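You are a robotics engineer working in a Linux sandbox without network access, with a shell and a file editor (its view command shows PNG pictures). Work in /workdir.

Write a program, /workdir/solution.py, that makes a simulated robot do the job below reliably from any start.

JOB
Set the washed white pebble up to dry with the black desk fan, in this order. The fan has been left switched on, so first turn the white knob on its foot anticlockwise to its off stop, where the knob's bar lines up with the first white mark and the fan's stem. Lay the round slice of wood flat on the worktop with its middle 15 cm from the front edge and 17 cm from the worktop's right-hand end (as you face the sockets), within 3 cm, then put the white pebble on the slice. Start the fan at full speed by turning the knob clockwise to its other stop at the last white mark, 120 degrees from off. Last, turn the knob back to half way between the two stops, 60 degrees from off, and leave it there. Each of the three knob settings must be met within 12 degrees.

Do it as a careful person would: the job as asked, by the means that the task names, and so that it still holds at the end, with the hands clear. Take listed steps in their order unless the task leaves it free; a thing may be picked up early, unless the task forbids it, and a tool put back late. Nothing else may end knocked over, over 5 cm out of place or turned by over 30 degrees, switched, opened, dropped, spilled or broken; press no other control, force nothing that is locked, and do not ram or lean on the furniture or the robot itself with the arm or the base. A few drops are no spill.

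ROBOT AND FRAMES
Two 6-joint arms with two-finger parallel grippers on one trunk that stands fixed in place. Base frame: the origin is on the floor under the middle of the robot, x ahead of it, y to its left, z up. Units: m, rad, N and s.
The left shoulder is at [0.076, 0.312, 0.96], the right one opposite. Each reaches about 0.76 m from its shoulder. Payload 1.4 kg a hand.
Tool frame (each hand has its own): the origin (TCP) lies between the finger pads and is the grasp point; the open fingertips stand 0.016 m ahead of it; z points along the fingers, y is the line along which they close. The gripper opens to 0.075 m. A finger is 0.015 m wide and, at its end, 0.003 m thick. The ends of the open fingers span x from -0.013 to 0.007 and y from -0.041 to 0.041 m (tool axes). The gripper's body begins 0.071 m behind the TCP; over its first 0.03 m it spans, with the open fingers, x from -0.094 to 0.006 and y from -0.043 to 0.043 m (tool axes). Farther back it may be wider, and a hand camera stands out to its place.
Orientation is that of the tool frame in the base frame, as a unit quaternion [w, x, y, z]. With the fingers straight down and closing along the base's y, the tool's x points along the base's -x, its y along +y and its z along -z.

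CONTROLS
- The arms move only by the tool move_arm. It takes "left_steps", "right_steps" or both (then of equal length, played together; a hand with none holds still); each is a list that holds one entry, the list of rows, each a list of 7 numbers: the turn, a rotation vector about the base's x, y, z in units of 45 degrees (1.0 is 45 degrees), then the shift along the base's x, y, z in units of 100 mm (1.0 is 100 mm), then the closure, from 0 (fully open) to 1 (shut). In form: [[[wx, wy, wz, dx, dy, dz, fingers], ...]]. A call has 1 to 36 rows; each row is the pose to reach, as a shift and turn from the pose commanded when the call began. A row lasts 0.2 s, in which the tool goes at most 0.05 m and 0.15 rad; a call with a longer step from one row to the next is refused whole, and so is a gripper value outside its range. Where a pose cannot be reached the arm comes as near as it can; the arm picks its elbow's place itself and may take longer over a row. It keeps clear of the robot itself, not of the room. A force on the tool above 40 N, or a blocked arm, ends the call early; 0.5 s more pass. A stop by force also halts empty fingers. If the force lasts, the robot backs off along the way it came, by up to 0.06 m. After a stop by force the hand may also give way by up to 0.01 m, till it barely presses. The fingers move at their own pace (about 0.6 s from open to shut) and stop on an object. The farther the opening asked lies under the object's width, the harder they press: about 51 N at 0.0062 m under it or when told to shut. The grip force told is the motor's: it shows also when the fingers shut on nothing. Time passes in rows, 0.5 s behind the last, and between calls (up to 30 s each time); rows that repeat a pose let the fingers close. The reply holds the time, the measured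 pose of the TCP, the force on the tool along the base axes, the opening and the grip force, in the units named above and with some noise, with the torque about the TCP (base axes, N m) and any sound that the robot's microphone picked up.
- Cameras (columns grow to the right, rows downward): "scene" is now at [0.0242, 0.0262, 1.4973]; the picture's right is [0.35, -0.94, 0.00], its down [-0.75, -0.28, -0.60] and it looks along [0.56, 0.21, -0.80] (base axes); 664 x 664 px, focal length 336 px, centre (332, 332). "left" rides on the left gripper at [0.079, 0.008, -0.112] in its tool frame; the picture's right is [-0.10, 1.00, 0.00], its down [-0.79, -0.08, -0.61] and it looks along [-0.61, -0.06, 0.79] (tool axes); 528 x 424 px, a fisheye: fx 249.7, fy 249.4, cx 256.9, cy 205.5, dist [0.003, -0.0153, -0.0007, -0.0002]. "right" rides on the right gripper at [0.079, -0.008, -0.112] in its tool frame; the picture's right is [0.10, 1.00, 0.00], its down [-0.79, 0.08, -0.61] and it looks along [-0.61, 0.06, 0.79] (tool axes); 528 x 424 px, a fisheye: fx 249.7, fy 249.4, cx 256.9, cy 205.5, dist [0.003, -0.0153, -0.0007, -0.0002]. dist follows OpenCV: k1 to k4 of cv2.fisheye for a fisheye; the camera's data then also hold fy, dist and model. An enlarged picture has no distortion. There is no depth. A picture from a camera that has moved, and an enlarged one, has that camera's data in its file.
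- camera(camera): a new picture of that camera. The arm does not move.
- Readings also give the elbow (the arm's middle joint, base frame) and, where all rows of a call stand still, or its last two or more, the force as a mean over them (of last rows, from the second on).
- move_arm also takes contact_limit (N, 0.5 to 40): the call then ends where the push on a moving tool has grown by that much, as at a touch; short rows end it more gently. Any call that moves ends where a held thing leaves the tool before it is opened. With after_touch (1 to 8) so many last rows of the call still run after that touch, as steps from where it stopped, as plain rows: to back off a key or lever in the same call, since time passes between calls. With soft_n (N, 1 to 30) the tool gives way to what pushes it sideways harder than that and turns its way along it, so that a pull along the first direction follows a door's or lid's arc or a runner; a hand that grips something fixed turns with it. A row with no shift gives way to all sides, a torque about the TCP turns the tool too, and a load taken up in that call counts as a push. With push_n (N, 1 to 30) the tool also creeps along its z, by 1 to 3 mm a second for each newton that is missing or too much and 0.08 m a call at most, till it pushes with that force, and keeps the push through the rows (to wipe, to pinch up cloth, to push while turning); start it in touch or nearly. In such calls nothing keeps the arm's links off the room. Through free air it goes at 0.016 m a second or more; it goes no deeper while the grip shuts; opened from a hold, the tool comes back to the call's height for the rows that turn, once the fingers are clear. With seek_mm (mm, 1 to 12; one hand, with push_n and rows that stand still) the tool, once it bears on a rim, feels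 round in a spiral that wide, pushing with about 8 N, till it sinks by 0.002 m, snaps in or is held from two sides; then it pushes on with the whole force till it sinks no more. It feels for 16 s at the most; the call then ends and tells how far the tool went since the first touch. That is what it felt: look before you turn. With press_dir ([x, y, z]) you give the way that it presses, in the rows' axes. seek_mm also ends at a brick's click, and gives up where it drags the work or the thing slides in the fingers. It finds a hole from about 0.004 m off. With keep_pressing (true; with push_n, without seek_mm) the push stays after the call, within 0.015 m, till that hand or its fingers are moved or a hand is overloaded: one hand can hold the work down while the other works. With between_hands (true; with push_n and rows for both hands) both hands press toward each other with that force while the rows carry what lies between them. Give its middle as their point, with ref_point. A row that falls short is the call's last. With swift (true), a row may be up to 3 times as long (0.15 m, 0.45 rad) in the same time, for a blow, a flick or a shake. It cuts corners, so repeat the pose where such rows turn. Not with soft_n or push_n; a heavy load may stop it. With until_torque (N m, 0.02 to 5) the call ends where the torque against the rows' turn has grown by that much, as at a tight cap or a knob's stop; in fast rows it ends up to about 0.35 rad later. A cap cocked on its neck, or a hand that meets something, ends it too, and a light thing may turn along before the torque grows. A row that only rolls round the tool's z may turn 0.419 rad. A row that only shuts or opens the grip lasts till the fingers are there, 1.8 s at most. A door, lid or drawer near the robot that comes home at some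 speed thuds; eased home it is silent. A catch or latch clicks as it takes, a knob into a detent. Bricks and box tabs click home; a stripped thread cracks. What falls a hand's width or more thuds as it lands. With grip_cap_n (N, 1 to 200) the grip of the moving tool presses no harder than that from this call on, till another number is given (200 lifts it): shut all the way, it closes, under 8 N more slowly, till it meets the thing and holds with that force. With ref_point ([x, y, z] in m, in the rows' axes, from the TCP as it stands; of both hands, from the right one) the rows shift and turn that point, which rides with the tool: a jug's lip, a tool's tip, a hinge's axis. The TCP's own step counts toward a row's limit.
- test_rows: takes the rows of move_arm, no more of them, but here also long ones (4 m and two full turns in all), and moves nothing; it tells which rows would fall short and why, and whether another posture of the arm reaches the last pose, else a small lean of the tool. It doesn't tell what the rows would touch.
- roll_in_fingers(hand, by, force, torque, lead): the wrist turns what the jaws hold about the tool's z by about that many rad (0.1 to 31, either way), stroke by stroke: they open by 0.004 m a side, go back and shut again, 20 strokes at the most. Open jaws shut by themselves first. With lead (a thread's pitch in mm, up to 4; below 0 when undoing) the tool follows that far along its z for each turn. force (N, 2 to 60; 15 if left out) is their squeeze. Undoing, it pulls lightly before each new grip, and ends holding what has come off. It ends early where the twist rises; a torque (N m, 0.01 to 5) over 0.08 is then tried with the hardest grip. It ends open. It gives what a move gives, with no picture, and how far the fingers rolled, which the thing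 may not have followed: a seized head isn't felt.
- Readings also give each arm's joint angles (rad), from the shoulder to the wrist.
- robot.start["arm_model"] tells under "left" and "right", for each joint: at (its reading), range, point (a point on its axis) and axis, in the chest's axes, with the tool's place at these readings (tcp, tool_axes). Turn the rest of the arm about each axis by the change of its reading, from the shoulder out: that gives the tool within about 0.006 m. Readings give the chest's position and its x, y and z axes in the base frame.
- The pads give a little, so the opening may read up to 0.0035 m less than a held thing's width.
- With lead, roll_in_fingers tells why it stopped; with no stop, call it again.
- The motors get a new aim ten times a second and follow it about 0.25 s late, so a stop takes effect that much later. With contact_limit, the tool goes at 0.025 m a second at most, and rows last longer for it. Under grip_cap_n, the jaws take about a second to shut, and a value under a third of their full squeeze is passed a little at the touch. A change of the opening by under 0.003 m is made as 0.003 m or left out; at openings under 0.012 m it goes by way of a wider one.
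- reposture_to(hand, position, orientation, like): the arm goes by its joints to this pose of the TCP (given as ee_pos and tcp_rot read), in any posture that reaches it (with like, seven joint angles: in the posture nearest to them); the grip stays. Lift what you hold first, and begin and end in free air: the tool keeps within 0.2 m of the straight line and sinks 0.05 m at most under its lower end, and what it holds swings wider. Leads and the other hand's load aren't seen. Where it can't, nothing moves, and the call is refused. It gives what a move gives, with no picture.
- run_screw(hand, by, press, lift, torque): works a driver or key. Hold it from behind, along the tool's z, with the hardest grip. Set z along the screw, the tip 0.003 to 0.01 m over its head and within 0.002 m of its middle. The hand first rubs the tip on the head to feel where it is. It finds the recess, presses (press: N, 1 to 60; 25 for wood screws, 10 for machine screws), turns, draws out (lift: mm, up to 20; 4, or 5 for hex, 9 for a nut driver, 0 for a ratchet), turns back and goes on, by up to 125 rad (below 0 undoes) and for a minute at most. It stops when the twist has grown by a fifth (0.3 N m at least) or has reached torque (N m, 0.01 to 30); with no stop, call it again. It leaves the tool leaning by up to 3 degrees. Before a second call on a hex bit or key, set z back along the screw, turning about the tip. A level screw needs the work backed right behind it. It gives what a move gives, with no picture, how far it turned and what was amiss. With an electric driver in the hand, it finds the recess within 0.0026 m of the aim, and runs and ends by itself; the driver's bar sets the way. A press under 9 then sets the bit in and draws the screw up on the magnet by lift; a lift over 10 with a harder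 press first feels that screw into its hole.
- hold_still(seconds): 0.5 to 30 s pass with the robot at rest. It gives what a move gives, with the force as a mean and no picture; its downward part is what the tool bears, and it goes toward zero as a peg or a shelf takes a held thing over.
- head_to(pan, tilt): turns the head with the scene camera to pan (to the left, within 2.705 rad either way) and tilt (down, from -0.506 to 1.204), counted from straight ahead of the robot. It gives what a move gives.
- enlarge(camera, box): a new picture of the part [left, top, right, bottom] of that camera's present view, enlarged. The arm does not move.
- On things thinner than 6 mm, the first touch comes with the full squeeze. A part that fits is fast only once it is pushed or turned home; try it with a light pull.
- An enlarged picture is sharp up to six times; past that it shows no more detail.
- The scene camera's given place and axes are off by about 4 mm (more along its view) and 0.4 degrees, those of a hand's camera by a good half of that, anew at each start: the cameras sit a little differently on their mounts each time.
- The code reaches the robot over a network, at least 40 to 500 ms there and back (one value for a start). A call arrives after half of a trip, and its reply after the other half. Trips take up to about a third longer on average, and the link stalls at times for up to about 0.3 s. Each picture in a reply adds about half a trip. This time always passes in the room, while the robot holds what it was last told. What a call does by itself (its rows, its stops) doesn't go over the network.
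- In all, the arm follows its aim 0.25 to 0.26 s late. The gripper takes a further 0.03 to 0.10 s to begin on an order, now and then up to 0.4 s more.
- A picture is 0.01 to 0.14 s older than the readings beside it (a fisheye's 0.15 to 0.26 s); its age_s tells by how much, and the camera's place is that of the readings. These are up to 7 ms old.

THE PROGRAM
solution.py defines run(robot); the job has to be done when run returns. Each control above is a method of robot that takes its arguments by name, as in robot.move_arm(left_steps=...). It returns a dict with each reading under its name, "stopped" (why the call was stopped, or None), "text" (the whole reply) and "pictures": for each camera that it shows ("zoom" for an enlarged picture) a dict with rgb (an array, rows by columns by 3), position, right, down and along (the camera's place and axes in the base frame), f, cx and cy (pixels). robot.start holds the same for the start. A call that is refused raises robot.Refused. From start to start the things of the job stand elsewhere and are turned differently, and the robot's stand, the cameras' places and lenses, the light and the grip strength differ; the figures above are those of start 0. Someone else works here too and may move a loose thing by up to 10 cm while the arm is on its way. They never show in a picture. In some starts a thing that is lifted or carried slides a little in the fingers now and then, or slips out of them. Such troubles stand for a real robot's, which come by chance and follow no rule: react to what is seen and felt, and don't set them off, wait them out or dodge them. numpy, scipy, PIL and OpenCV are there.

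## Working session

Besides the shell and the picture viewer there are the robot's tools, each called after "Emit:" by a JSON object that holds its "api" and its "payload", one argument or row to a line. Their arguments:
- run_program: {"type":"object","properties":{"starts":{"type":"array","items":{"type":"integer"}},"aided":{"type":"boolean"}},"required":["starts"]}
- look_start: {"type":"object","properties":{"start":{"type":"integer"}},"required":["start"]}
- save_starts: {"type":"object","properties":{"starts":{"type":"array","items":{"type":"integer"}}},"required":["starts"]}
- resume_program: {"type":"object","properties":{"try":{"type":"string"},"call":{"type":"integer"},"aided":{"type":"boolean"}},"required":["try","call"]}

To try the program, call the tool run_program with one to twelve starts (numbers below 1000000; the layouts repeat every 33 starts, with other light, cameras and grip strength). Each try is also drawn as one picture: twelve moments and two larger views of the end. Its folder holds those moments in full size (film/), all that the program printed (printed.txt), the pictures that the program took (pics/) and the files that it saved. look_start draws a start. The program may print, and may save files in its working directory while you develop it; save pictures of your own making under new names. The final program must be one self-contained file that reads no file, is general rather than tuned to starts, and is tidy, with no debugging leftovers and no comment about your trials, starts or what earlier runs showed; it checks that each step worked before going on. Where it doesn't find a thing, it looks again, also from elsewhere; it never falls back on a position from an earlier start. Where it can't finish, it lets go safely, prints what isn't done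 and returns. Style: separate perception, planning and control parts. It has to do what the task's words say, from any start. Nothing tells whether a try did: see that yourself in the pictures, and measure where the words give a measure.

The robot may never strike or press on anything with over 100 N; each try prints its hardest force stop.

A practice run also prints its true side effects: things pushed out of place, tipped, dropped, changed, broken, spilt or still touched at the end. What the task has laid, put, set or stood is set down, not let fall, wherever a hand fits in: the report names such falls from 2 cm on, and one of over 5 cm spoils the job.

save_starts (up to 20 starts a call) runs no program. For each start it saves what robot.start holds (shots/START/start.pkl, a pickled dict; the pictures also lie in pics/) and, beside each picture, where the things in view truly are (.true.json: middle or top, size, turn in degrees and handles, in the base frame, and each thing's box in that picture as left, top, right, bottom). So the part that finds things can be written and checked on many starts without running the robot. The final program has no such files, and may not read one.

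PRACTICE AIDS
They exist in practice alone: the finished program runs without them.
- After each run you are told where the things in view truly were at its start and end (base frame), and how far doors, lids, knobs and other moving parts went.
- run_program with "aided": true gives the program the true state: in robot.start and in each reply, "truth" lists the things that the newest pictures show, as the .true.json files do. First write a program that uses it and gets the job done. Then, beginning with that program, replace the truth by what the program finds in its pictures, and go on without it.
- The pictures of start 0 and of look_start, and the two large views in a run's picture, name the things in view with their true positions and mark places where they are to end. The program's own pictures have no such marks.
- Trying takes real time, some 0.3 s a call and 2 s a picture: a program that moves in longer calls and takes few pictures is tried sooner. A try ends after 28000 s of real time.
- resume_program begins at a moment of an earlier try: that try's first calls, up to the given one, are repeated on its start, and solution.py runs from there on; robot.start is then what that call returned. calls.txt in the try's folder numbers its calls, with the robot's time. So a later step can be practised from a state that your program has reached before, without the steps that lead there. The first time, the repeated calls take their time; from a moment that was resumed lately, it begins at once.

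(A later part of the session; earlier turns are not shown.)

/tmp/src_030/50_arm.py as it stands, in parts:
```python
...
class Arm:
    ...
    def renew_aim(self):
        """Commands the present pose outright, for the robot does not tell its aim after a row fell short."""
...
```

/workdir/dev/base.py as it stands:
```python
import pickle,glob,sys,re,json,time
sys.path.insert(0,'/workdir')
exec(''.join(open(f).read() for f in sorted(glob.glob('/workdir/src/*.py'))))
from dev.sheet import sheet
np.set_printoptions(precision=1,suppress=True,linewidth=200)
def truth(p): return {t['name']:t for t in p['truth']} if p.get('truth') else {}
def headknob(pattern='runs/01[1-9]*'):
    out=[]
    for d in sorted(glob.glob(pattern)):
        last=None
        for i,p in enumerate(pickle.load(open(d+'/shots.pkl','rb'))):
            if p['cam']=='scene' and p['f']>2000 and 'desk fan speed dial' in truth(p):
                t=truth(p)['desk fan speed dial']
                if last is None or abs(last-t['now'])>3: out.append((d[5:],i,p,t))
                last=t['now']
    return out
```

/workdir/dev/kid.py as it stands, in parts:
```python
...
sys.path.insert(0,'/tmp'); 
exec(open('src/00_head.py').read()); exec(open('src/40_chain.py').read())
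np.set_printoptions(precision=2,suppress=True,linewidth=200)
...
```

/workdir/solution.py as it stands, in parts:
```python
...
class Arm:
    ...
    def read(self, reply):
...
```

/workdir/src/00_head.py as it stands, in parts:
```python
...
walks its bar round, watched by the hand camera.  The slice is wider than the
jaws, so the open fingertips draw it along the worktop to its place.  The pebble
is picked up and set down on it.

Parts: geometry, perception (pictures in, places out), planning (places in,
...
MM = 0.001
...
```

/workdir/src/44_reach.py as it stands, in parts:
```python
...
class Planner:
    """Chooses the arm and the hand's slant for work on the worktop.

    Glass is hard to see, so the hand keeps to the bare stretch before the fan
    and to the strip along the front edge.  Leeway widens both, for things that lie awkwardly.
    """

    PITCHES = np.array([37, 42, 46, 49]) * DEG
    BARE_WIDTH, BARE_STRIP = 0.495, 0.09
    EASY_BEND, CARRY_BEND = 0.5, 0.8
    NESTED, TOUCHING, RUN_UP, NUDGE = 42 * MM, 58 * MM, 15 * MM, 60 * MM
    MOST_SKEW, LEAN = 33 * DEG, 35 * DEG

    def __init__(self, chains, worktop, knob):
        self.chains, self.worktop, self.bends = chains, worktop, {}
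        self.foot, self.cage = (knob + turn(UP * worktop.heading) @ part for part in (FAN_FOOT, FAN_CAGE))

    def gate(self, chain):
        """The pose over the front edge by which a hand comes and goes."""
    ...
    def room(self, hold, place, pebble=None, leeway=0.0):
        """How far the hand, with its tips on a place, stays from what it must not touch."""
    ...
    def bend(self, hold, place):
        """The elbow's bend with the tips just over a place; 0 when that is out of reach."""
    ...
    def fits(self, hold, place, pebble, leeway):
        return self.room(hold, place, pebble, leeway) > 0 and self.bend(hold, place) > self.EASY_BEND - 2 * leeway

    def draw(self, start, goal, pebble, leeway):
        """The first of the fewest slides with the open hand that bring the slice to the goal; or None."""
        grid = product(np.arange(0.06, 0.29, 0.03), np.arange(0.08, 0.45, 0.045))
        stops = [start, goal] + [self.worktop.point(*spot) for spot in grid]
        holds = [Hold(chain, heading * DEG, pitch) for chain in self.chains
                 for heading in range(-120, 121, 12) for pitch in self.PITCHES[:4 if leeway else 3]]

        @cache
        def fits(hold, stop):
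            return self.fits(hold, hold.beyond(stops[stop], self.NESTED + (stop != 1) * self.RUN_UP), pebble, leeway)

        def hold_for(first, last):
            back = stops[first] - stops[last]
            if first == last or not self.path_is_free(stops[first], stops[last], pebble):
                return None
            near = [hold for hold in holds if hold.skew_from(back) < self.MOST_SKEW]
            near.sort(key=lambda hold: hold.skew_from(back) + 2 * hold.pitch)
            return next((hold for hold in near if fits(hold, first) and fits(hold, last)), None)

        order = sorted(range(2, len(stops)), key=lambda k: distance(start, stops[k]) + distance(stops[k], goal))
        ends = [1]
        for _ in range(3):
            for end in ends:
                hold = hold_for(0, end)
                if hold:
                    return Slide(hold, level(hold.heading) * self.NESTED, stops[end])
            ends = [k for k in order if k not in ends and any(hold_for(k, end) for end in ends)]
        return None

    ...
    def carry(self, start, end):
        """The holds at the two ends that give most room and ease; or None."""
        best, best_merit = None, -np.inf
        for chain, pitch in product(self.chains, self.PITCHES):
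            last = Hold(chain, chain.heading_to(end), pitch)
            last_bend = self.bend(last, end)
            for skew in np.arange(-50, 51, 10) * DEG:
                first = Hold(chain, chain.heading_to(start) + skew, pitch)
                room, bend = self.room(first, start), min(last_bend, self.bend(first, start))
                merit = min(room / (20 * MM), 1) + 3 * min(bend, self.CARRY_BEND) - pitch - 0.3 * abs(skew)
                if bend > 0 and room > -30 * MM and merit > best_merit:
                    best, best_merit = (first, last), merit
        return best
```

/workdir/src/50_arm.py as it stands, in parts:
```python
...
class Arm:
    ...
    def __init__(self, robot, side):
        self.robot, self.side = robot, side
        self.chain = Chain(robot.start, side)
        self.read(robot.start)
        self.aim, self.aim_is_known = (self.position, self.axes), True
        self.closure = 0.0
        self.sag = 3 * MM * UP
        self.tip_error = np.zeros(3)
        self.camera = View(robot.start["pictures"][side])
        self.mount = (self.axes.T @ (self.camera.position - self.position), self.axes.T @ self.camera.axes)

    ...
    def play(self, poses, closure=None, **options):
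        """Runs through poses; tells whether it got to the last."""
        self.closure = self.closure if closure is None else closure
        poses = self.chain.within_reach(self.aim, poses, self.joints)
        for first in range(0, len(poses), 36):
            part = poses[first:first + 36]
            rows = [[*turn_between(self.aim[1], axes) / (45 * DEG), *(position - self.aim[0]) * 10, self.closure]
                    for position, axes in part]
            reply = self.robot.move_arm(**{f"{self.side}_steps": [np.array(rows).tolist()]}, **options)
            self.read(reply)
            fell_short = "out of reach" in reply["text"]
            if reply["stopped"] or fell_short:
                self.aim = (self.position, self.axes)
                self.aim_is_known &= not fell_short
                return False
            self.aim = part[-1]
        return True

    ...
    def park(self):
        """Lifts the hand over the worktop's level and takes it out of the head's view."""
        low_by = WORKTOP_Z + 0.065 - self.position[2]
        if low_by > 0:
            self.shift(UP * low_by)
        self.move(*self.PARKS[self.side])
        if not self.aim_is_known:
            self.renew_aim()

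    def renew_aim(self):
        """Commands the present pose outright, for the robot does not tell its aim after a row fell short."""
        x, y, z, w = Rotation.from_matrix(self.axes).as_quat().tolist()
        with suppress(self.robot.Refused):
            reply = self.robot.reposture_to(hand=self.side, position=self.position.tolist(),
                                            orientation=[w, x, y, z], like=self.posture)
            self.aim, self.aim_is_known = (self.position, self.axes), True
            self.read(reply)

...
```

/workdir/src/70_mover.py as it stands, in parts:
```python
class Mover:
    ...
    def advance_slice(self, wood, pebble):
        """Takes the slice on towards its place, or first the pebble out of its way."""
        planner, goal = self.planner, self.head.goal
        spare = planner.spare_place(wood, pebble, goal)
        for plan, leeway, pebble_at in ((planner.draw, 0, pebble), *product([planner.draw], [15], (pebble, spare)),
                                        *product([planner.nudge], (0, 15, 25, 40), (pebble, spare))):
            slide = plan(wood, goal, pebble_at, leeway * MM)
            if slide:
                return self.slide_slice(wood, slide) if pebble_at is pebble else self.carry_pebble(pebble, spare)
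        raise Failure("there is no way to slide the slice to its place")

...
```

```bash
cd /workdir && cat src/40_chain.py src/42_stroke.py src/55_head.py src/60_knob.py
```

```text
# ------------------------------------------------------------------ planning

class Chain:
    """An arm's joints, from the robot's own model."""

    def __init__(self, start, side):
        model = start["arm_model"][side]
        chest = np.array(start["chest position"])
        self.used = np.linalg.norm(model["axis"], axis=1) > 0.5
        self.at, self.limits, points, axes = (np.array(model[k])[self.used] for k in ("at", "range", "point", "axis"))
        self.points = points + chest
        self.axes = axes / np.linalg.norm(axes, axis=1, keepdims=True)
        self.tcp = model["tcp"] + chest
        self.tool = Rotation.from_matrix(np.transpose(model["tool_axes"])).as_matrix()
        self.limits[2, 0] = 0.2

    def forward(self, joints):
        """The tool's position and axes, and the Jacobian."""
        rotation, shift, points, axes = np.eye(3), np.zeros(3), [], []
        for point, axis, angle in zip(self.points, self.axes, joints - self.at):
            points.append(rotation @ point + shift)
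            axes.append(rotation @ axis)
            step = turn(axis * angle)
            rotation, shift = rotation @ step, shift + rotation @ (point - step @ point)
        position = rotation @ self.tcp + shift
        return position, rotation @ self.tool, np.vstack([np.cross(axes, position - points).T, np.transpose(axes)])

    def nearest(self, position, axes, joints, margin=0.04):
        """Joint angles, near the given ones, that come nearest to a pose; and whether they reach it."""
        low, high = self.limits[:, 0] + margin, self.limits[:, 1] - margin
        joints, weights, tried = np.clip(joints, low, high), np.array([1, 1, 1, 0.1, 0.1, 0.1]), []
        while True:
            at, tool, jacobian = self.forward(joints)
            error = weights * np.r_[position - at, cv2.Rodrigues(axes @ tool.T)[0].ravel()]
            tried.append((np.linalg.norm(error), joints))
            if tried[-1][0] < 2e-5:
                return joints, True
            if len(tried) > 3 and tried[-1][0] > 0.95 * tried[-4][0]:
                return min(tried, key=lambda entry: entry[0])[1], False
            jacobian = weights[:, None] * jacobian
            free = np.ones(len(joints), bool)
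            for _ in range(2):
                step = (jacobian * free).T @ np.linalg.solve(jacobian * free @ jacobian.T + 1e-5 * np.eye(6), error)
                free &= np.where(step < 0, joints > low, joints < high)
            joints = np.clip(joints + step * min(1, 0.3 / (np.abs(step).max() + 1e-9)), low, high)

    def within_reach(self, start, poses, joints):
        """A path from a start, with its poses brought within reach and its steps kept short."""
        path = [start]
        for pose in poses:
            joints, reached = self.nearest(*pose, joints)
            path += between(path[-1], pose if reached else self.forward(joints)[:2], 0.045, 0.14)
        return path[1:]

    def heading_to(self, point):
        """The heading of the plane in which the arm reaches for a point."""
        return heading_of(point - self.points[0])

    def leaning(self, position, axes, direction, distance, force):
        """The aim that takes the tool a distance on against a force.

        The arm is stiff along its reach and soft across it.  What is asked
        across it is left to the first joint, and where the push goes mainly
        that way the reach is hardly changed, lest the tool skid.
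        """
        reach = position - self.points[0]
        along = level(heading_of(reach))
        sideways = (direction @ np.cross(UP, along)) * (distance + 7 * MM * force)
        swing = turn(UP * sideways / (reach @ along))
        reach = reach + along * (direction @ along) ** 3 * (distance + 1.2 * MM * force)
        return self.points[0] + swing @ reach, swing @ axes


def between(start, end, step, swing=0.12):
    """Poses at even steps along the straight way from one pose to another."""
    shift, spin = end[0] - start[0], turn_between(start[1], end[1])
    count = int(np.ceil(max(np.linalg.norm(shift) / step, np.linalg.norm(spin) / swing, 1)))
    return [(start[0] + shift * k / count, turn(spin * k / count) @ start[1]) for k in range(1, count + 1)]


class Stroke:
    """One push on a half of the knob's bar, with the fingertip on the drum's shoulder.

    The tip is a narrow blade, one corner of which (the anchor) is kept at a
    lever along the bar.  While the blade's outer corner leads, that is the
    anchor, and the stroke ends before the blade lies flat across the axis.
    """

    def __init__(self, angle, sense, heading, corners):
        """sense: 1 is clockwise.  corners: the blade's left and right, from the TCP."""
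        self.sense, self.corners = sense, corners
        outer, inner = corners if sense > 0 else corners[::-1]
        skew = sense * (90 * DEG - heading - angle)
        self.anchor, self.room = (outer, skew - 8 * DEG) if skew > 22 * DEG else (inner, np.inf)
        self.lever = np.interp(skew / DEG, [45, 75], [8.5, 11]) * MM

    def directions(self, knob):
        """Out along the pushed half of the bar, and square to it."""
        return -self.sense * level(-knob.angle), level(90 * DEG - knob.angle)

    def behind_bar(self, knob, gap, height):
        """The TCP for a tip that is a gap short of the bar, at a height over the knob's foot."""
        along, push = self.directions(knob)
        out = along * (self.lever + 7 * MM) / 2
        blade = flat(np.linspace(*self.corners, 25) - self.anchor) + out
        lead = (blade[blade @ along <= BAR_HALF_LENGTH] @ push).max()
        back = BAR_HALF_WIDTH + TIP_BULGE + gap + 0.6 * lead
        return knob.foot + out - push * back + UP * height - self.anchor

    def offset(self, knob, tcp):
        """The anchor as seen from the knob's foot."""
        return tcp + self.anchor - knob.foot

    def off_lever(self, knob, tcp):
        """The shift along the bar that brings the anchor to its lever."""
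        along = self.directions(knob)[0]
        return along * (self.lever - self.offset(knob, tcp) @ along)


class Head:
    """The scene camera, which finds the things and checks each step."""

    GAZES = ((0.0, 0.8), (0.3, 0.85), (-0.3, 0.85), (0.0, 1.0))

    def __init__(self, robot):
        self.robot = robot
        self.gaze = self.view = self.knob = self.ahead = None
        self.find_knob()
        self.worktop = self.search("the worktop's corner", lambda: find_worktop(self.overview(), self.knob.foot))
        self.goal = self.worktop.point(FROM_FRONT_EDGE, FROM_RIGHT_END)

    def search(self, what, find):
        """Looks for something, with the head turned another way each time it is not found."""
        for gaze in self.GAZES:
            if gaze != self.gaze:
                self.robot.head_to(pan=gaze[0], tilt=gaze[1])
                self.gaze, self.view = gaze, View(self.robot.camera(camera="scene")["pictures"]["scene"])
            found = find()
            if found is not None:
                return found
        raise Failure(f"{what} is not to be seen")

    def overview(self):
        return enlarge(self.robot, "scene", self.view, self.knob.foot + (-0.17, 0.1, -0.036), 170)

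    def fit_knob(self, foot, reach):
        """The knob near a place, or None; and the picture of it."""
        view = enlarge(self.robot, "scene", self.view, foot, 30)
        knob = KnobFinder(view).find(Knob(foot, 0.0, np.zeros(2)), reach, [40 * MM] * 3, 0.3 * DEG)
        return (knob if knob.support > 0.7 else None), view

    def find_knob(self):
        """Finds the knob afresh, and the heading that its bar has when off."""
        self.gaze = None
        self.knob, self.ahead = self.search("the knob with its marks", self.spot_knob)

    def spot_knob(self):
        for spot in knob_spots(self.view):
            knob, view = self.fit_knob(spot, 25 * MM)
            ahead = knob and off_heading(view, knob)
            if ahead is not None:
                return replace(knob, foot=view.slid_to(knob.foot, KNOB_Z)), ahead
        return None

    def see_knob(self):
        """The knob's angle, clockwise from the base's x."""
        knob = self.search("the knob", lambda: self.fit_knob(self.knob.foot, 15 * MM)[0])
        if distance(self.view.slid_to(knob.foot, KNOB_Z), self.knob.foot) > 9 * MM:
            raise Failure("the fan has moved")
        return knob.angle

    def see_things(self):
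        """The middles of the slice's top and of the pebble."""
        return self.search("the slice or the pebble", self.spot_things)

    def spot_things(self):
        view, middle, reach = self.overview(), self.goal + (0.05, 0.115, 0), np.array([0.25, 0.335, 0])
        wood = find_slice(view, middle + UP * SLICE_HEIGHT, reach)
        pebble = find_pebble(view, middle + UP * PEBBLE_HEIGHT / 2, reach, self.knob.foot)
        if wood is None or pebble is None:
            return None
        wood, pebble = wood.by_level, pebble.by_level
        raised = view.slid_to(pebble, pebble[2] + SLICE_HEIGHT)
        return wood, (raised if distance(raised, wood) < SLICE_RADIUS else pebble)


class KnobTurner:
    """Walks the knob round with the shut fingertip of an arm, in strokes."""

    HOVER, PRESSED, LIFTED = 38 * MM, 3 * MM, 52 * MM
    STEP, CLOSE_ENOUGH = 15 * DEG, 5 * DEG
    LEAST_FORCE, MORE_FORCE, MOST_FORCE = 0.5, 0.9, 6.0

    def __init__(self, arm, head):
        self.arm, self.head = arm, head
        head.find_knob()
        self.heading = head.ahead + 11 * DEG
        self.axes = tool_axes(self.heading, 60 * DEG, 90 * DEG)
        self.knob = head.knob
        self.gap = 3.7 * MM

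    def set_to(self, *settings):
        """Turns the knob to each setting in turn, and parks the arm."""
        self.arm.move(self.outside(), self.axes, closure=1.0)
        try:
            self.approach()
            for setting in settings:
                self.turn_to(setting)
        finally:
            self.arm.move(self.stand_off(), self.axes)
            self.arm.move(self.outside())
            self.arm.park()

    def turn_to(self, setting):
        """Strokes the bar till the head's camera sees it at the setting."""
        goal = setting - self.head.ahead
        for strokes_left in range(12, -1, -1):
            angle = self.head.see_knob()
            if abs(goal - angle) < self.CLOSE_ENOUGH:
                return
            if not strokes_left:
                raise Failure(f"the knob stays at {(angle + self.head.ahead) / DEG:.0f} degrees")
            past_stop = {KNOB_OFF: -4 * DEG, KNOB_FULL: 4 * DEG}.get(setting, 0.0)
            self.stroke(angle, goal + past_stop - angle)
            self.arm.move(self.stand_off(), self.axes)

    def outside(self):
        return self.knob.foot - level(self.heading + 8 * DEG) * 0.17 + UP * 0.11

    def stand_off(self):
        """Where the hand is near the knob and out of the head's line of sight."""
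        tip = self.knob.foot - level(self.heading + 35 * DEG) * 50 * MM + UP * self.HOVER
        return tip - self.axes @ TIP_CORNERS.mean(0)

    def approach(self):
        """Brings the fingertip up to the knob, which is sought widely first and then closely."""
        angles = self.head.see_knob() + np.array([-8, 0, 8]) * DEG
        for tries in ([(0.045, 0.0, 110, 0.055), (0.07, 0.02, 110, 0.07), (0.025, 0.01, 130, 0.055)],
                      [(0.0, 0.0, 55, 0.012), (0.01, 0.005, 70, 0.02)]):
            for back, up, half_width, reach in tries:
                self.arm.move(self.stand_off() - level(self.heading) * back + UP * up)
                seen = self.finder(half_width).find(self.knob, reach, [reach / 2] * 3, 4 * DEG,
                                                    angles=angles, depths=(0.92, 1, 1.08))
                if seen.support > 0.6:
                    self.knob = seen
                    break
            else:
                raise Failure("the hand camera does not find the knob")

    def finder(self, half_width):
        view = self.arm.peek(self.knob.foot + UP * 12 * MM, half_width)
        return KnobFinder(view, view.project(self.arm.on_hand(FINGER_OUTLINE)))

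    def look(self, first, last):
        """Follows the knob with the hand camera; its angle lies between two bounds."""
        low, high = sorted((first, last))
        seen = self.finder(50).find(self.knob, 5 * MM, np.array([1, 2, 1.5]) * MM, 0.5 * DEG,
                                    angles=np.arange(low, high + DEG, 6 * DEG))
        if seen.support > 0.5:
            self.knob = replace(seen, angle=float(np.clip(seen.angle, low, high)))

    def stroke(self, angle, by):
        """Sets the tip down behind the bar, turns it by up to so much and lifts the tip again."""
        arm = self.arm
        self.knob = replace(self.knob, angle=angle)
        plan = Stroke(angle, np.sign(by), self.heading, (TIP_CORNERS + arm.tip_error) @ self.axes.T)
        for _ in range(4):
            arm.settle(plan.behind_bar(self.knob, self.gap, self.HOVER), self.axes)
            self.look(angle - 8 * DEG, angle + 8 * DEG)
            if np.linalg.norm(flat(plan.behind_bar(self.knob, self.gap, 0) - arm.position)) < 2 * MM:
                break
        slack = flat(arm.aim[0] - arm.position)
        arm.move(plan.behind_bar(self.knob, self.gap, self.PRESSED) + slack, step=6 * MM)
        if self.on_shoulder(plan):
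            self.push(plan, min(abs(by), plan.room), slack)
        else:
            on_bar = plan.offset(self.knob, arm.position)[2] > DRUM_HEIGHT
            self.gap = np.clip(self.gap + (1 if on_bar else -1) * MM, 2 * MM, 7 * MM)
        off_bar = -plan.directions(self.knob)[1]
        arm.move(*arm.chain.leaning(self.pressed(plan) + slack, self.axes, off_bar, 1.5 * MM, 0.3), step=6 * MM)
        arm.shift(UP * (self.LIFTED - self.PRESSED), step=12 * MM)

    def pressed(self, plan):
        """The aim that keeps the tip where it is and bears it down on the shoulder."""
        return self.arm.position + UP * (self.PRESSED - plan.offset(self.knob, self.arm.position)[2])

    def on_shoulder(self, plan):
        offset = plan.offset(self.knob, self.arm.position)
        return np.hypot(*offset[:2]) < 18 * MM and DRUM_HEIGHT - 3 * MM < offset[2] < BAR_TOP - 4 * MM

    def push(self, plan, amount, slack):
        """Leads the tip round in steps, with more force where it does not follow."""
        arm, force, start, travel = self.arm, self.LEAST_FORCE, self.knob.angle, 0.0
        trim = np.zeros(3)
        for _ in range(24):
            left = amount - max(plan.sense * (self.knob.angle - start), travel - 30 * DEG)
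            if left < 3 * DEG or force > self.MOST_FORCE or not self.on_shoulder(plan):
                return
            step, direction = min(self.STEP, left), plan.directions(self.knob)[1]
            position, before = arm.position, plan.offset(self.knob, arm.position)
            drift = plan.off_lever(self.knob, position)
            trim = np.clip(0.8 * trim + 0.7 * drift, -6 * MM, 6 * MM)
            hold = self.pressed(plan) + slack + drift + trim
            if not arm.move(*arm.chain.leaning(hold, self.axes, direction, step * plan.lever, force), step=4 * MM):
                return
            if np.linalg.norm(arm.position - position) > 0.7 * MM or arm.clicked:
                self.look(self.knob.angle - plan.sense * 6 * DEG, self.knob.angle + plan.sense * 54 * DEG)
            gone = (plan.offset(self.knob, arm.position) - before) @ direction / plan.lever
            travel += gone
            if gone < step / 3:
                force += self.MORE_FORCE
            else:
                force = max(force - self.MORE_FORCE * gone / step, self.LEAST_FORCE)
```

```bash
cd /workdir && cat src/10_map.py src/20_knobsee.py; cat dev/log.py dev/t23.py
```

```text
# ---------------------------------------------------------------- perception

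class TopView:
    """A picture laid flat on a level plane.  Rows go along x, columns along y."""

    def __init__(self, view, z, low, high, cell):
        self.cell = cell
        xs, ys = (np.arange(a, b, cell) for a, b in zip(low[:2], high[:2]))
        self.points = np.stack(np.meshgrid(xs, ys, [z], indexing="ij"), -1)[:, :, 0]
        pixels = view.project(self.points).astype(np.float32)
        self.inside = np.all((pixels > 1) & (pixels < view.size - 1), -1)
        blur = max(0.4 * cell * view.scale_at(self.points.mean((0, 1))), 0.3)
        smooth = cv2.GaussianBlur(view.rgb.astype(np.float32), (0, 0), blur)
        self.colour = np.log(cv2.remap(smooth, pixels - 0.5, None, cv2.INTER_LINEAR, None, cv2.BORDER_REPLICATE) + 8)
        self.light = self.colour.mean(2)

    def mean_over(self, image, inner, outer):
        """The mean of an image over a ring round each cell."""
        steps = np.arange(-round(outer / self.cell), round(outer / self.cell) + 1) * self.cell
        radius = np.hypot(*np.meshgrid(steps, steps))
        ring = ((radius >= inner) & (radius <= outer)).astype(np.float32)
        return cv2.filter2D(image.astype(np.float32), -1, ring / ring.sum(), borderType=cv2.BORDER_REPLICATE)

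    def peaks(self, score, count):
        """The places of the highest peaks of a score, with their heights."""
        score = np.where(self.inside, score, -np.inf)
        top = (score == ndimage.maximum_filter(score, round(0.04 / self.cell))) & self.inside
        order = np.argsort(-score[top])[:count]
        return list(zip(self.points[top][order], score[top][order]))


def knob_spots(view):
    """Places of small white things on black, the likeliest first."""
    top = TopView(view, KNOB_Z + 12 * MM, (0.3, -0.6), (1.0, 0.6), 3 * MM)
    white = top.colour.min(2)
    around = ndimage.maximum_filter(white, 3)
    score = top.mean_over(white, 0, 11 * MM) - top.mean_over(around, 32 * MM, 50 * MM)
    return [point - UP * 12 * MM for point, height in top.peaks(score, 3) if height > 0.4]


def off_heading(view, knob):
    """Where the bar points when off, from the half and full marks beside it; or None."""
    top = TopView(view, knob.foot[2], knob.foot - 32 * MM, knob.foot + 32 * MM, 0.3 * MM)
    offsets = top.points - knob.foot
    dark, white = np.percentile(top.light, [30, 90])
    labels, count = ndimage.label(top.light > (dark + white) / 2)
    marks = []
    for label in range(1, count + 1):
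        blob = offsets[labels == label]
        if 25 < len(blob) < 400 and 20 * MM < np.linalg.norm(blob.mean(0)) < 30 * MM:
            marks.append(blob.mean(0))
    for half, full in permutations(marks, 2):
        if abs(angle_between(full, half) - (KNOB_FULL - KNOB_HALF)) < 8 * DEG:
            return heading_of(turn(UP * KNOB_FULL) @ full + turn(UP * KNOB_HALF) @ half)
    return None


def wood_edge(view, z, knob, outward, along, reach):
    """The straight edge where the worktop's wood ends: a point on it and its outward heading.

    It is looked for over a range of distances (reach) outward of the knob, and
    over a stretch (along) to the left of that direction.
    """
    top = TopView(view, z, knob - (0.6, 0.5, 0), knob + (0.1, 0.4, 0), 2 * MM)
    before_fan = np.linalg.norm(flat(top.points - knob) + (0.15, 0, 0), axis=-1) < 0.09
    change = top.colour - np.median(top.colour[before_fan], 0)
    unlike = (change.mean(2) / 0.6) ** 2 + (np.diff(change) ** 2 / (0.12 ** 2, 0.16 ** 2)).sum(2)
    wood = np.exp(-unlike) * top.inside
    steps, stretch = np.arange(*reach, top.cell), np.arange(*along, 4 * MM)
    best = (0.3, None)
    for heading in outward + np.arange(-15, 15.1, 0.5) * DEG:
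        points = knob + steps[:, None, None] * level(heading) + stretch[:, None] * level(heading + 90 * DEG)
        cells = (points - top.points[0, 0])[..., 1::-1] / top.cell + 0.5
        seen = sample(top.inside.astype(np.float32), cells) > 0.99
        fall = -ndimage.gaussian_filter1d(sample(wood, cells), 1.5, axis=0, order=1) * 3.76
        score = (fall * ndimage.minimum_filter1d(seen, 11, axis=0)).mean(1)
        if score.max() > best[0]:
            best = (score.max(), (knob + steps[score.argmax()] * level(heading), heading))
    return best[1]


@dataclass
class Worktop:
    """The front right corner of the top, and the heading from its front edge to the wall."""
    corner: np.ndarray
    heading: float

    def point(self, from_front, from_right):
        return self.corner + level(self.heading) * from_front + level(self.heading + 90 * DEG) * from_right

    def measure(self, points):
        """How far points lie from the front edge and from the right-hand end, and their height."""
        return ((points - self.corner) @ turn(UP * self.heading)).T


def find_worktop(view, knob):
    """The front is seen by the lower edge of the board, the end by its upper one."""
    front = wood_edge(view, WORKTOP_Z - WORKTOP_THICKNESS, knob, 180 * DEG, (-0.25, 0.08), (0.15, 0.55))
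    end = wood_edge(view, WORKTOP_Z, knob, -90 * DEG, (-0.3, 0.0), (0.08, 0.4))
    if front is None or end is None or abs(front[1] - end[1] - 270 * DEG) > 5 * DEG:
        return None
    normals = np.array([level(front[1]), level(end[1]), UP])
    corner = np.linalg.solve(normals, [normals[0] @ front[0], normals[1] @ end[0], WORKTOP_Z])
    return Worktop(corner, (front[1] + end[1] - 90 * DEG) / 2)


@dataclass
class Sighting:
    """A thing's middle, judged by the level that it lies on and, along the same ray, by its width."""
    eye: np.ndarray
    by_level: np.ndarray
    by_width: np.ndarray

    @classmethod
    def of(cls, view, middle, too_wide, z):
        return cls(view.position, view.slid_to(middle, z), view.position + (middle - view.position) / too_wide)

    def on_level(self, z):
        return self.eye + (self.by_level - self.eye) * (z - self.eye[2]) / (self.by_level[2] - self.eye[2])

    def middle_given(self, expected):
        """The point of the ray at the median of the two distances and the expected one."""
        ray = (self.by_level - self.eye) / distance(self.by_level, self.eye)
        return self.eye + ray * np.median([distance(p, self.eye) for p in (self.by_level, self.by_width, expected)])


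def find_slice(view, near, reach, rise=0.0):
    """The slice's top, a sharp-edged yellow disc, sought round a point and a rise over its level; or None."""
    top = TopView(view, near[2] + rise, near - reach, near + reach, 1.5 * MM)
    yellow = top.colour[..., 1] - top.colour[..., 2]
    tone = yellow + 0.5 * top.light
    lit = top.inside & (top.light > np.percentile(top.light, 90) - 1)
    bright = np.clip(tone - np.median(tone[lit]), 0, 0.3)
    score = top.mean_over(bright, 0, 38 * MM) - top.mean_over(bright, 58 * MM, 68 * MM)
    radii, spokes = np.arange(24, 76, 0.5) * MM, circle(60)
    for centre, _ in top.peaks(score, 4):
        lengthwise = (spokes @ level(heading_of(centre - view.position))) ** 2
        shape = np.column_stack([spokes[:, :2], np.ones(len(spokes)), lengthwise])
        for _ in range(3):
            cells = (centre + radii[:, None, None] * spokes - top.points[0, 0])[..., 1::-1] / top.cell + 0.5
            fall = -12.5 * ndimage.gaussian_filter1d(sample(tone, cells), 5, axis=0, order=1)
            edge = (fall > np.clip(0.6 * fall.max(0), 0.1, 0.2)) & (fall >= ndimage.maximum_filter1d(fall, 9, axis=0))
            extent = radii[edge.argmax(0)]
            rim = extent > radii[0]
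            if rim.sum() < 40:
                break
            fit = least_squares(lambda x: shape[rim] @ x - extent[rim], [0, 0, SLICE_RADIUS, 0],
                                loss="soft_l1", f_scale=3 * MM)
            centre = centre + [*fit.x[:2], 0]
        else:
            too_wide = fit.x[2] / (SLICE_RADIUS - BARK)
            is_round = np.median(np.abs(fit.fun)) < 3.5 * MM and abs(too_wide - 1) < 0.2 and abs(fit.x[3]) < 18 * MM
            inside = np.linalg.norm(top.points - centre, axis=-1) < 40 * MM
            if is_round and np.percentile(yellow[inside], 75) > np.median(yellow[lit]) + 0.1:
                return Sighting.of(view, centre, too_wide, near[2])
    return None


def yellowness(view, middle, heading):
    """How yellow the paler of two short strips is, which lie along a heading on either side of a point."""
    colour = np.log(cv2.blur(view.rgb, (5, 5)) + 8.0)
    strip = middle + np.linspace(-13, 13, 15)[:, None] * MM * level(heading)
    sides = (strip + level(heading + 90 * DEG) * side * MM for side in (-22, 22))
    return min(np.median(sample(colour[..., 1] - colour[..., 2], view.project(side))) for side in sides)


def apparent_ellipse(view, cells):
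    """The middle and the two half-widths of a patch of a level plane, as the camera sees it."""
    sights = cells - view.position
    ranges = np.linalg.norm(sights, axis=1)
    rays, weights = sights / ranges[:, None], ranges ** -3
    middle = view.slid_to(view.position + weights @ rays, cells[0, 2])
    spread = np.sqrt(np.linalg.eigvalsh(np.cov(rays.T, aweights=weights))[1:])
    return middle, 2 * spread * np.linalg.norm(middle - view.position)


def find_pebble(view, near, reach, knob):
    """The pebble, a white blob of its size that is not the knob, sought round a point; or None."""
    top = TopView(view, near[2], near - reach, near + reach, 1.5 * MM)
    blue = np.maximum(top.colour[..., 2], np.median(top.colour[top.inside][:, 2]))
    disc = cv2.getStructuringElement(cv2.MORPH_ELLIPSE, (55, 55))
    white = cv2.morphologyEx(blue, cv2.MORPH_TOPHAT, disc)
    score = top.mean_over(white, 0, 20 * MM) - top.mean_over(white, 38 * MM, 46 * MM)
    for (centre, height), share in product(top.peaks(score, 4), (0.5, 0.7)):
        labels, _ = ndimage.label(ndimage.binary_opening(white > share * height, iterations=3))
        label = labels.flat[np.linalg.norm(top.points - centre, axis=-1).argmin()]
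        is_knob = np.linalg.norm(view.project(centre) - view.project(knob + UP * 12 * MM)) < 0.04 * view.scale_at(knob)
        if height > 0.24 and label and not is_knob:
            middle, (narrow, wide) = apparent_ellipse(view, top.points[labels == label])
            if 0.72 < narrow / (PEBBLE_HEIGHT / 2) < 1.75 and 0.65 < wide / PEBBLE_RADIUS < 1.45:
                return Sighting.of(view, middle, wide / PEBBLE_RADIUS, near[2])
    return None


@dataclass
class Knob:
    """The knob's foot, its bar's clockwise turn from the base's x, and its lean."""
    foot: np.ndarray
    angle: float
    lean: np.ndarray
    support: float = 0.0

    def vector(self):
        return np.r_[self.foot, self.angle, self.lean]


def rounded_box(x_range, half_width, z_range, radius):
    points = []
    for x, inward in zip(x_range, (1, -1)):
        for side in (1, -1):
            for dx, dy, dz in ((0, 1, 1), (0.3, 0.3, 1), (1, 0, 1), (1, 1, 0)):
                corner = [x + inward * dx * radius, side * (half_width - dy * radius)]
                points += [corner + [z_range[0]], corner + [z_range[1] - dz * radius]]
    return np.array(points)


class KnobFinder:
    """Fits the outline of drum, bar and pointer to an enlarged picture."""

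    DRUM = np.vstack([circle(40) * radius + UP * height for radius, height in DRUM_PROFILE])
    BAR = rounded_box((-BAR_HALF_LENGTH, BAR_HALF_LENGTH), BAR_HALF_WIDTH, (DRUM_HEIGHT, BAR_TOP), 1.7 * MM)
    POINTER = rounded_box((7.5 * MM, 14.4 * MM), 1.0 * MM, (BAR_TOP, 26.9 * MM), 0.1 * MM)

    def __init__(self, view, hidden=None):
        """hidden: a polygon of pixels that the fingers cover."""
        self.view = view
        self.grey = cv2.GaussianBlur(view.rgb.min(2).astype(np.float32), (0, 0), 1.2) ** 0.7
        self.free = np.zeros(self.grey.shape, np.float32)
        self.free[4:-4, 4:-4] = 1
        if hidden is not None:
            cv2.fillPoly(self.free, [np.round(hidden).astype(np.int32)], 0)

    def hulls(self, state):
        lean = turn([state[4], state[5], 0])
        spin = lean @ turn(-UP * state[3])
        parts = (self.DRUM @ lean.T, self.BAR @ spin.T, self.POINTER @ spin.T)
        return [hull_of(self.view.project(part + state[:3])) for part in parts]

    def outline(self, state):
        """Points along the model's outline, with their outward normals."""
        hulls, points, normals = self.hulls(state), [], []
        for hull in hulls:
            loop = np.vstack([hull, hull[:1]])
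            length = np.r_[0, np.cumsum(np.linalg.norm(np.diff(loop, axis=0), axis=1))]
            steps = np.arange(0, length[-1], 3.0)
            along = np.column_stack([np.interp(steps, length, loop[:, k]) for k in (0, 1)])
            tangent = np.roll(along, -1, 0) - np.roll(along, 1, 0)
            bare = np.all([outside_by(h, along) > 0.5 for h in hulls if h is not hull], 0)
            points.append(along[bare])
            normals.append((tangent[:, ::-1] * [1, -1] / np.hypot(*tangent.T)[:, None])[bare])
        return np.vstack(points), np.vstack(normals)

    def edges(self, state, reach):
        """The light-to-dark edges near the outline, and how many were looked for."""
        points, normals = self.outline(state)
        seen = sample(self.free, points) > 0.99
        points, normals = points[seen], normals[seen]
        if len(points) < 30:
            return points[:0], len(points)
        steps = np.arange(-reach, reach + 0.1, 0.5)
        fall = -np.gradient(sample(self.grey, points[:, None] + normals[:, None] * steps[:, None]), axis=1)
        peak = np.clip(fall.argmax(1), 1, len(steps) - 2)
        before, top, after = (fall[np.arange(len(points)), peak + k] for k in (-1, 0, 1))
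        offset = steps[peak] + 0.25 * (before - after) / np.minimum(before - 2 * top + after, -1e-6)
        clear = (top > 0.15 * np.percentile(top, 75)) & (top >= before) & (top >= after)
        return (points + normals * offset[:, None])[clear], len(points)

    def candidates(self, guess, reach, angles, depths):
        """States near the guess whose outlines lie best on light-to-dark edges."""
        scale = self.view.scale_at(guess[:3])
        step = max(0.6 * MM, reach / 40)
        soft = cv2.GaussianBlur(self.grey, (0, 0), 0.67 * step * scale)
        slope_y, slope_x = np.gradient(soft)
        strong = 0.4 * np.percentile(np.hypot(slope_x, slope_y), 99)
        span = np.arange(-reach, reach + 1e-6, step) * scale
        shifts = np.stack(np.meshgrid(span, span), -1).reshape(-1, 2)
        sight = guess[:3] - self.view.position
        found = []
        for angle in angles:
            for depth in depths:
                state = np.r_[self.view.position + sight * depth, angle, guess[4:]]
                points, normals = (a[::2] for a in self.outline(state))
                cols, rows = np.clip(points + shifts[:, None], 0, self.view.size - 1).astype(int).T
                fall = -(slope_x[rows, cols] * normals[:, :1] + slope_y[rows, cols] * normals[:, 1:])
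                free = self.free[rows, cols]
                score = (np.clip(fall / strong, 0, 1) * free).sum(0) / (free.sum(0) + 10)
                state[:3] += self.view.axes[:, :2] @ shifts[score.argmax()] * depth / scale
                found.append((score.max(), state))
        return [state for _, state in sorted(found, key=lambda entry: -entry[0])[:3]]

    def refine(self, state, prior, spread):
        """Least squares on the edges, held to the prior; gives a state and its support."""
        tolerance = max(0.15 * MM * self.view.scale_at(state[:3]), 0.5)

        def misfit(state, points):
            return np.min([outside_by(hull, points) for hull in self.hulls(state)], 0) / tolerance

        def residuals(state, points):
            errors = misfit(state, points)
            return np.r_[0.35 * np.sign(errors) * np.sqrt(np.log1p(errors ** 2)), (state - prior) / spread]

        for reach in (6, 4, 3):
            points, sought = self.edges(state, reach)
            if len(points) < 25:
                return state, 0.0
            state = least_squares(residuals, state, args=(points,), max_nfev=12,
                                  x_scale=[MM] * 3 + [3 * DEG] * 3).x
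        return state, float(np.sum(np.abs(misfit(state, points)) < 2) / (sought + 5))

    def find(self, guess, reach, place_spread, lean_spread, angles=None, depths=(1.0,)):
        """The knob within reach of the guess, as seen across the line of sight."""
        prior = guess.vector()
        spread = np.r_[place_spread, 10.0, lean_spread, lean_spread]
        angles = np.arange(-10, 135, 7) * DEG if angles is None else angles
        fits = [self.refine(state, prior, spread) for state in self.candidates(prior, reach, angles, depths)]
        state, support = max(fits, key=lambda fit: fit[1])
        return Knob(state[:3], float(state[3]), state[4:], support)


def find_fingertip(view, expected):
    """The ray to the apex of a dark finger before a light ground, or None."""
    grey = cv2.GaussianBlur(view.rgb.max(2).astype(np.float32), (0, 0), 1.0)
    scale = view.scale_at(expected)
    rows, cols = np.indices(grey.shape) + 0.5
    u, v = view.project(expected)
    near = np.hypot(cols - u, rows - v) < 14 * MM * scale
    dark, light = np.percentile(grey[near], [2, 70])
    finger = near & (grey < (dark + light) / 2)
    if light < 1.25 * dark or not 0.02 < finger.sum() / near.sum() < 0.35:
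        return None
    labels, _ = ndimage.label(finger)
    finger = labels == np.bincount(labels[finger]).argmax()
    top = rows[finger].min()
    return view.rays([cols[finger & (rows < top + 0.7 * MM * scale)].mean(), top - 0.5])




# ---- practice-only logging
import pickle as _pk, sys
np.set_printoptions(precision=1, suppress=True, linewidth=200)
_SH = []; _F = {}; _TR = {}; _LOG = open('log.txt', 'w', buffering=1)
def _log(*a): print(*a, file=_LOG)
class _Spy:
    def __init__(s, r): s._r = r; s.start = r.start; s.Refused = r.Refused; s._note(r.start)
    def _note(s, r):
        for k in ('left', 'right'): _F[k] = np.array(r.get(k + '_contact_force', _F.get(k)))
        for t in r.get('truth', []): _TR[t['name']] = t
    def __getattr__(s, n):
        def f(**k):
            r = getattr(s._r, n)(**k); s._note(r)
            for c, p in r['pictures'].items():
                _SH.append(dict(p, cam=k.get('camera'), truth=r.get('truth'))); _log(f'  pic {len(_SH)-1} {n} {k.get("camera")}')
            ex = [l for l in r['text'].split('\n') if l and 'f, cx' not in l and not l.startswith(('taken', 'stops so far', 'clock', 'left_', 'right_', 'chest', 'head pan', 'right joints allow', 'left joints allow', 'picture', 'truth'))]
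            if ex: _log('  !!', ex)
            return r
        return f
def _wrap(cls, name, after):
    old = getattr(cls, name)
    def new(s, *a, **k):
        r = old(s, *a, **k); after(s, r, *a, **k); return r
    setattr(cls, name, new)
def _dq(s):
    a, b = s.chain.nearest(*s.aim, s.joints, 0)[0], s.chain.nearest(s.position, s.axes, s.joints, 0)[0]
    return None if a is None or b is None else np.round((a - b) * 1000).astype(int)
def _dial(): return _TR.get('desk fan speed dial', {}).get('now')
_wrap(Arm, 'play', lambda s, r, *a, **k: _log('  mv', s.side[0], s.position / MM, 'lag', (s.aim[0] - s.position) / MM, 'dq', _dq(s), 'F', _F.get(s.side), 'gap', s.gap, 'dial', _dial()))
_wrap(Arm, 'sight_fingertips', lambda s, r: _log('TIP', s.tip_error / MM))
def _kl(s, r, *a):
    t = s.arm.on_hand(TIP_CORNERS) - s.knob.foot; e, n = level(-s.knob.angle), level(90*DEG-s.knob.angle)
    _log('KNOB seen %.0f %.2f true' % (s.knob.angle / DEG, s.knob.support), _dial(), 'foot', s.knob.foot / MM, 'a', t @ e / MM, 'b', t @ n / MM, 'h %.1f' % (t[:, 2].mean() / MM))
_wrap(KnobTurner, 'look', _kl); _wrap(KnobTurner, 'approach', _kl)
_wrap(KnobTurner, 'stroke', lambda s, r, a, b: _log('STROKE from %.0f by %.0f -> true' % (a / DEG, b / DEG), _dial()))
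_wrap(Head, 'see_knob', lambda s, r: _log('HEAD %.1f %.2f true' % ((r + s.ahead) / DEG, s.knob.support), _dial(), s.knob.foot / MM))
def _tp(n): return np.array(_TR[n]['centre']) / MM if n in _TR else None
_wrap(Head, 'see_things', lambda s, r: _log('THINGS', r[0] / MM, r[1] / MM, 'goal', s.goal / MM, 'true', _tp('wood plaque'), _tp('white quartz pebble')))
def _spy_fn(name):
    old = globals()[name]
    def new(*a, **k):
        r = old(*a, **k); _log('SEE', name, r and (r.by_level / MM, r.by_width / MM), 'true', _tp('wood plaque'), _tp('white quartz pebble')); return r
    globals()[name] = new
for _n in ('find_slice', 'find_pebble'): _spy_fn(_n)
def _h(h): return '%s h%.0f p%.0f' % ('r' if h.chain.points[0][1] < 0 else 'l', h.heading / DEG, h.pitch / DEG)
for _n in ('draw', 'nudge'): _wrap(Planner, _n, lambda s, r, *a, n=_n: r and _log('PLAN', n, _h(r.hold), 'lean', round(r.hold.lean / DEG), 'to', r.end[:2] / MM, 'leeway', a[3] / MM))
_wrap(Planner, 'carry', lambda s, r, *a: r and sys._getframe(2).f_code.co_name == 'carry_pebble' and _log('PLAN carry', _h(r[0]), '->', _h(r[1]), a[1][:2] / MM))
_run = run
def run(robot):
    try: _run(_Spy(robot))
    finally: _pk.dump(_SH, open('shots.pkl', 'wb'))
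_wrap(Mover, 'line_up', lambda s, r, *a: _log('CONFIRM', r, 'error', s.error / MM))
_wrap(Mover, 'seen_near', lambda s, r, e, *a: _log('NEAR', r if r is None else (r.middle_given(e) - e) / MM))
_wrap(Mover, 'centre_on', lambda s, r, *a: _log('NEAR centred', s.error / MM))
_wrap(Mover, 'follows', lambda s, r, *a: _log('NEST', r, 'true', _tp('wood plaque')))
_wrap(Mover, 'touch_down', lambda s, r, *a: _log('TOUCH error', s.error / MM))
_wrap(KnobFinder, 'find', lambda s, r, g, reach, *a, **k: reach > 0.01 and abs(reach - 0.015) > 1e-6 and _log('FIND reach %.0f' % (reach / MM), (r.foot - g.foot) / MM, 'lean', r.lean / DEG, 'angle %.0f support %.2f' % (r.angle / DEG, r.support)))
_wrap(Arm, 'renew_aim', lambda s, r: _log('RENEW', s.side, (s.aim[0] - s.position) / MM, _dq(s)))
exec(open('dev/t18.py').read().split("def sim")[0])
Planner.EASY_BEND=float(sys.argv[1])
for i in range(33):
    T={t['name']:t for t in json.load(open(f'shots/{i}/pics/000_scene.true.json'))['things']}
    K=np.array(T['desk fan speed dial']['pivot']); w,p=(np.array(T[k]['centre']) for k in ('wood plaque','white quartz pebble'))
    W=Worktop(K+(-0.365,-0.17,-0.036),0.); G=W.point(.15,.17); P=Planner(C,W,K); o=[]
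    while distance(w,G)>.005:
        d=P.draw(w,G,p,0)
        if not d: o.append('X'); break
        o.append('%s%d/%d:%.2f'%('lr'[d.hold.chain is C[1]],round(d.hold.heading/DEG),round(d.hold.pitch/DEG),min(P.bend(d.hold,q) for q in (d.run_up(w),d.end+d.lead)))); w=d.end
    c=P.carry(p,G); print(i,*o,'peb %.2f'%min(P.bend(c[0],p),P.bend(c[1],G)))
```

```bash
cd /workdir && cp -r src /tmp/src_036 && python - <<'E'
from dev.sub import sub
import inspect; print(inspect.getsource(sub))
E
```

```text
def sub(f,a,b):
    s=open(f).read(); assert s.count(a)==1,(f,a,s.count(a)); open(f,'w').write(s.replace(a,b))
```

```bash
cd /workdir && python - <<'E'
from dev.sub import sub
f='src/50_arm.py'
sub(f,"        self.aim, self.aim_is_known = (self.position, self.axes), True\n        self.closure = 0.0","        self.aim = (self.position, self.axes)\n        self.closure = 0.0")
sub(f,'''            fell_short = "out of reach" in reply["text"]
            if reply["stopped"] or fell_short:
                self.aim = (self.position, self.axes)
                self.aim_is_known &= not fell_short
''','''            if reply["stopped"] or "out of reach" in reply["text"]:
                self.aim = (self.position, self.axes)
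''')
sub(f,'''        if not self.aim_is_known:
            self.renew_aim()
''','''        self.renew_aim()
''')
sub(f,'''"""Commands the present pose outright, for the robot does not tell its aim after a row fell short."""''','''"""Commands the present pose outright.  Rows count from the robot's own aim, which it does not tell."""''')
sub(f,"            self.aim, self.aim_is_known = (self.position, self.axes), True\n","            self.aim = (self.position, self.axes)\n")
f='src/44_reach.py'
sub(f,"    EASY_BEND, CARRY_BEND = 0.5, 0.8\n","    EASY_BEND, LEAST_BEND = 0.8, 0.45\n")
sub(f,'''        return self.room(hold, place, pebble, leeway) > 0 and self.bend(hold, place) > self.EASY_BEND - 2 * leeway
''','''        bend = np.interp(leeway, [0, 6 * MM], [self.EASY_BEND, self.LEAST_BEND])
        return self.room(hold, place, pebble, leeway) > 0 and self.bend(hold, place) > bend
''')
sub(f,"self.CARRY_BEND","self.EASY_BEND")
sub(f,"self.PITCHES[:4 if leeway else 3]","self.PITCHES[:4 if leeway > 10 * MM else 3]")
sub(f,'''    and to the strip along the front edge.  Leeway widens both, for things that lie awkwardly.
''','''    and to the strip along the front edge.  For things that lie awkwardly, leeway
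    widens both and lets the arm stretch farther.
''')
f='src/70_mover.py'
sub(f,'''        for plan, leeway, pebble_at in ((planner.draw, 0, pebble), *product([planner.draw], [15], (pebble, spare)),
                                        *product([planner.nudge], (0, 15, 25, 40), (pebble, spare))):
''','''        for plan, leeway, pebble_at in (*product([planner.draw], (0, 3, 6, 15), [pebble]), (planner.draw, 15, spare),
                                        *product([planner.nudge], (6, 15, 25, 40), (pebble, spare))):
''')
f='src/00_head.py'
sub(f,'''jaws, so the open fingertips draw it along the worktop to its place.  The pebble
is picked up and set down on it.
''','''jaws, so the open fingertips draw it along the worktop to its place, after a
nudge with the shut ones where it lies tight.  The pebble is picked up and set
down on it.
''')
E
cat dev/t18.py
```

```text
exec(open('dev/base.py').read())
s=pickle.load(open('shots/0/start.pkl','rb')); C=[Chain(s,k) for k in ('left','right')]
def jug_gap(W,pts):
    f,r,h=W.measure(pts)
    body=np.maximum(np.hypot(f-.18,r-.6235)-(.045+.015*np.clip(h/.145,0,1)),h-.145)
    d=np.stack([np.abs(f-.18)-.008,np.abs(r-.548)-.0245,np.abs(h-.08)-.055]); handle=np.linalg.norm(np.maximum(d,0),axis=0)+np.minimum(d.max(0),0)
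    return min(body.min(),handle.min())
def hand_pts(P,hold,place,h=0):
    position,axes=tips_at(place,h,hold.axes); o=hand_points(hold.closure)
    return position+o@axes.T
def sim(K,w,p,order):
    W=Worktop(K+(-0.365,-0.17,-0.036),0.); G=W.point(.15,.17); P=Planner(C,W,K); n=''; g=1
    for _ in range(11):
        if distance(w,G)<.005: break
        sp=P.spare_place(w,p,G)
        for fn,lw,at in order:
            d=getattr(P,fn)(w,G,sp if at else p,lw*MM)
            if d: break
        else: return n+'X',g
        if not at:
            g=min(g,*[jug_gap(W,hand_pts(P,d.hold,q)) for q in np.linspace(d.run_up(w),d.end+d.lead,12)])
            w=d.end; n+=('LR' if d.hold.closure else 'lr')[d.hold.chain is C[1]]+(str(lw) if lw else '')
        else: p=sp; n+='P'
    else: n+='X'
    if not P.carry(p,G): n+='pX'
    return n,g
ORD=[('draw',0,0),('draw',15,0),('draw',15,1)]+[('nudge',l,a) for l in (0,15,25,40) for a in (0,1)]
if sys.argv[1]=='starts':
    for i in range(33):
        T={t['name']:t for t in json.load(open(f'shots/{i}/pics/000_scene.true.json'))['things']}; t=time.time()
        K=np.array(T['desk fan speed dial']['pivot']); w,p=(np.array(T[k]['centre']) for k in ('wood plaque','white quartz pebble'))
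        n,g=sim(K,w,p,ORD); print(i,n,round(g/MM),'%.0fs'%(time.time()-t),end=' | ',flush=True)
else:
  for K in eval(sys.argv[1]):
    K=np.array([*K,0.946]); p=K+(-0.105,0.2,-.02); print(K*1000)
    W=Worktop(K+(-0.365,-0.17,-0.036),0.)
    for f in (0.27,0.22,0.17,0.12,0.07):
        out=[]
        for r in (0.52,0.5,0.48,0.46):
            w=W.point(f,r)+UP*.012
            if distance(w,p)<.078 or np.hypot(f-.18,r-.6235)<.105: out.append('.'); continue
            n,g=sim(K,w,p,ORD); out.append('%s/%d'%(n,g/MM))
        print('%5.2f'%f,*['%22s'%o for o in out],flush=True)
```

```bash
cd /workdir && sed -i "s/^ORD=.*/ORD=[('draw',l,0) for l in (0,3,6,15)]+[('draw',15,1)]+[('nudge',l,a) for l in (6,15,25,40) for a in (0,1)]/" dev/t18.py && time python dev/t18.py starts
```

```text
0 lr 92 4s | 1 lr 47 3s | 2 lr 52 3s | 3 r 34 0s | 4 r 92 0s | 5 llr 41 4s | 6 lr 117 3s | 7 r 147 0s | 8 r 95 0s | 9 rr 90 3s | 10 lr 50 4s | 11 r 128 0s | 12 r 175 0s | 13 rr 126 4s | 14 lr 85 2s | 15 lr 43 2s | 16 r 61 0s | 17 l15lr 24 9s | 18 r3 194 6s | 19 r3r 49 5s | 20 r 176 0s | 21 r 126 0s | 22 r 130 0s | 23 lr 41 3s | 24 r 112 0s | 25 r 110 0s | 26 r 127 0s | 27 r 184 0s | 28 lr 34 2s | 29 r 118 0s | 30 llr 38 5s | 31 r 140 0s | 32 r 89 0s | 
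real	1m5.542s
user	1m5.586s
sys	0m0.076s
```

```bash
cd /workdir && cat src/*.py dev/log.py > solution.py && python -c "import ast;ast.parse(open('solution.py').read())" && awk 'length>120{print FILENAME": "FNR}' src/*.py; cat dev/ms.sh dev/ks.sh
```

```text
for d in runs/$1_*; do echo "== $d"; grep "^THINGS\|^NEST False\|^NEAR\|^CONFIRM\|^TOUCH\|^PLAN\|!!" $d/log.txt | grep -v "heard: click" | sed 's/the force on the tool passed its limit/F/; s/\. \+/ /g; s/  */ /g; s/ 922 \]/]/; s/ 916\.\]/]/; s/ 910 \]/]/' | cut -c1-130; done
for d in runs/$1_*; do echo -n "$d: "; grep "^TIP\|^STROKE\|stopped\|out of reach" $d/log.txt | sed 's/STROKE from //; s/ -> true /→/; s/ by /:/' | cut -c1-100 | tr '\n' '|'; echo; done
```

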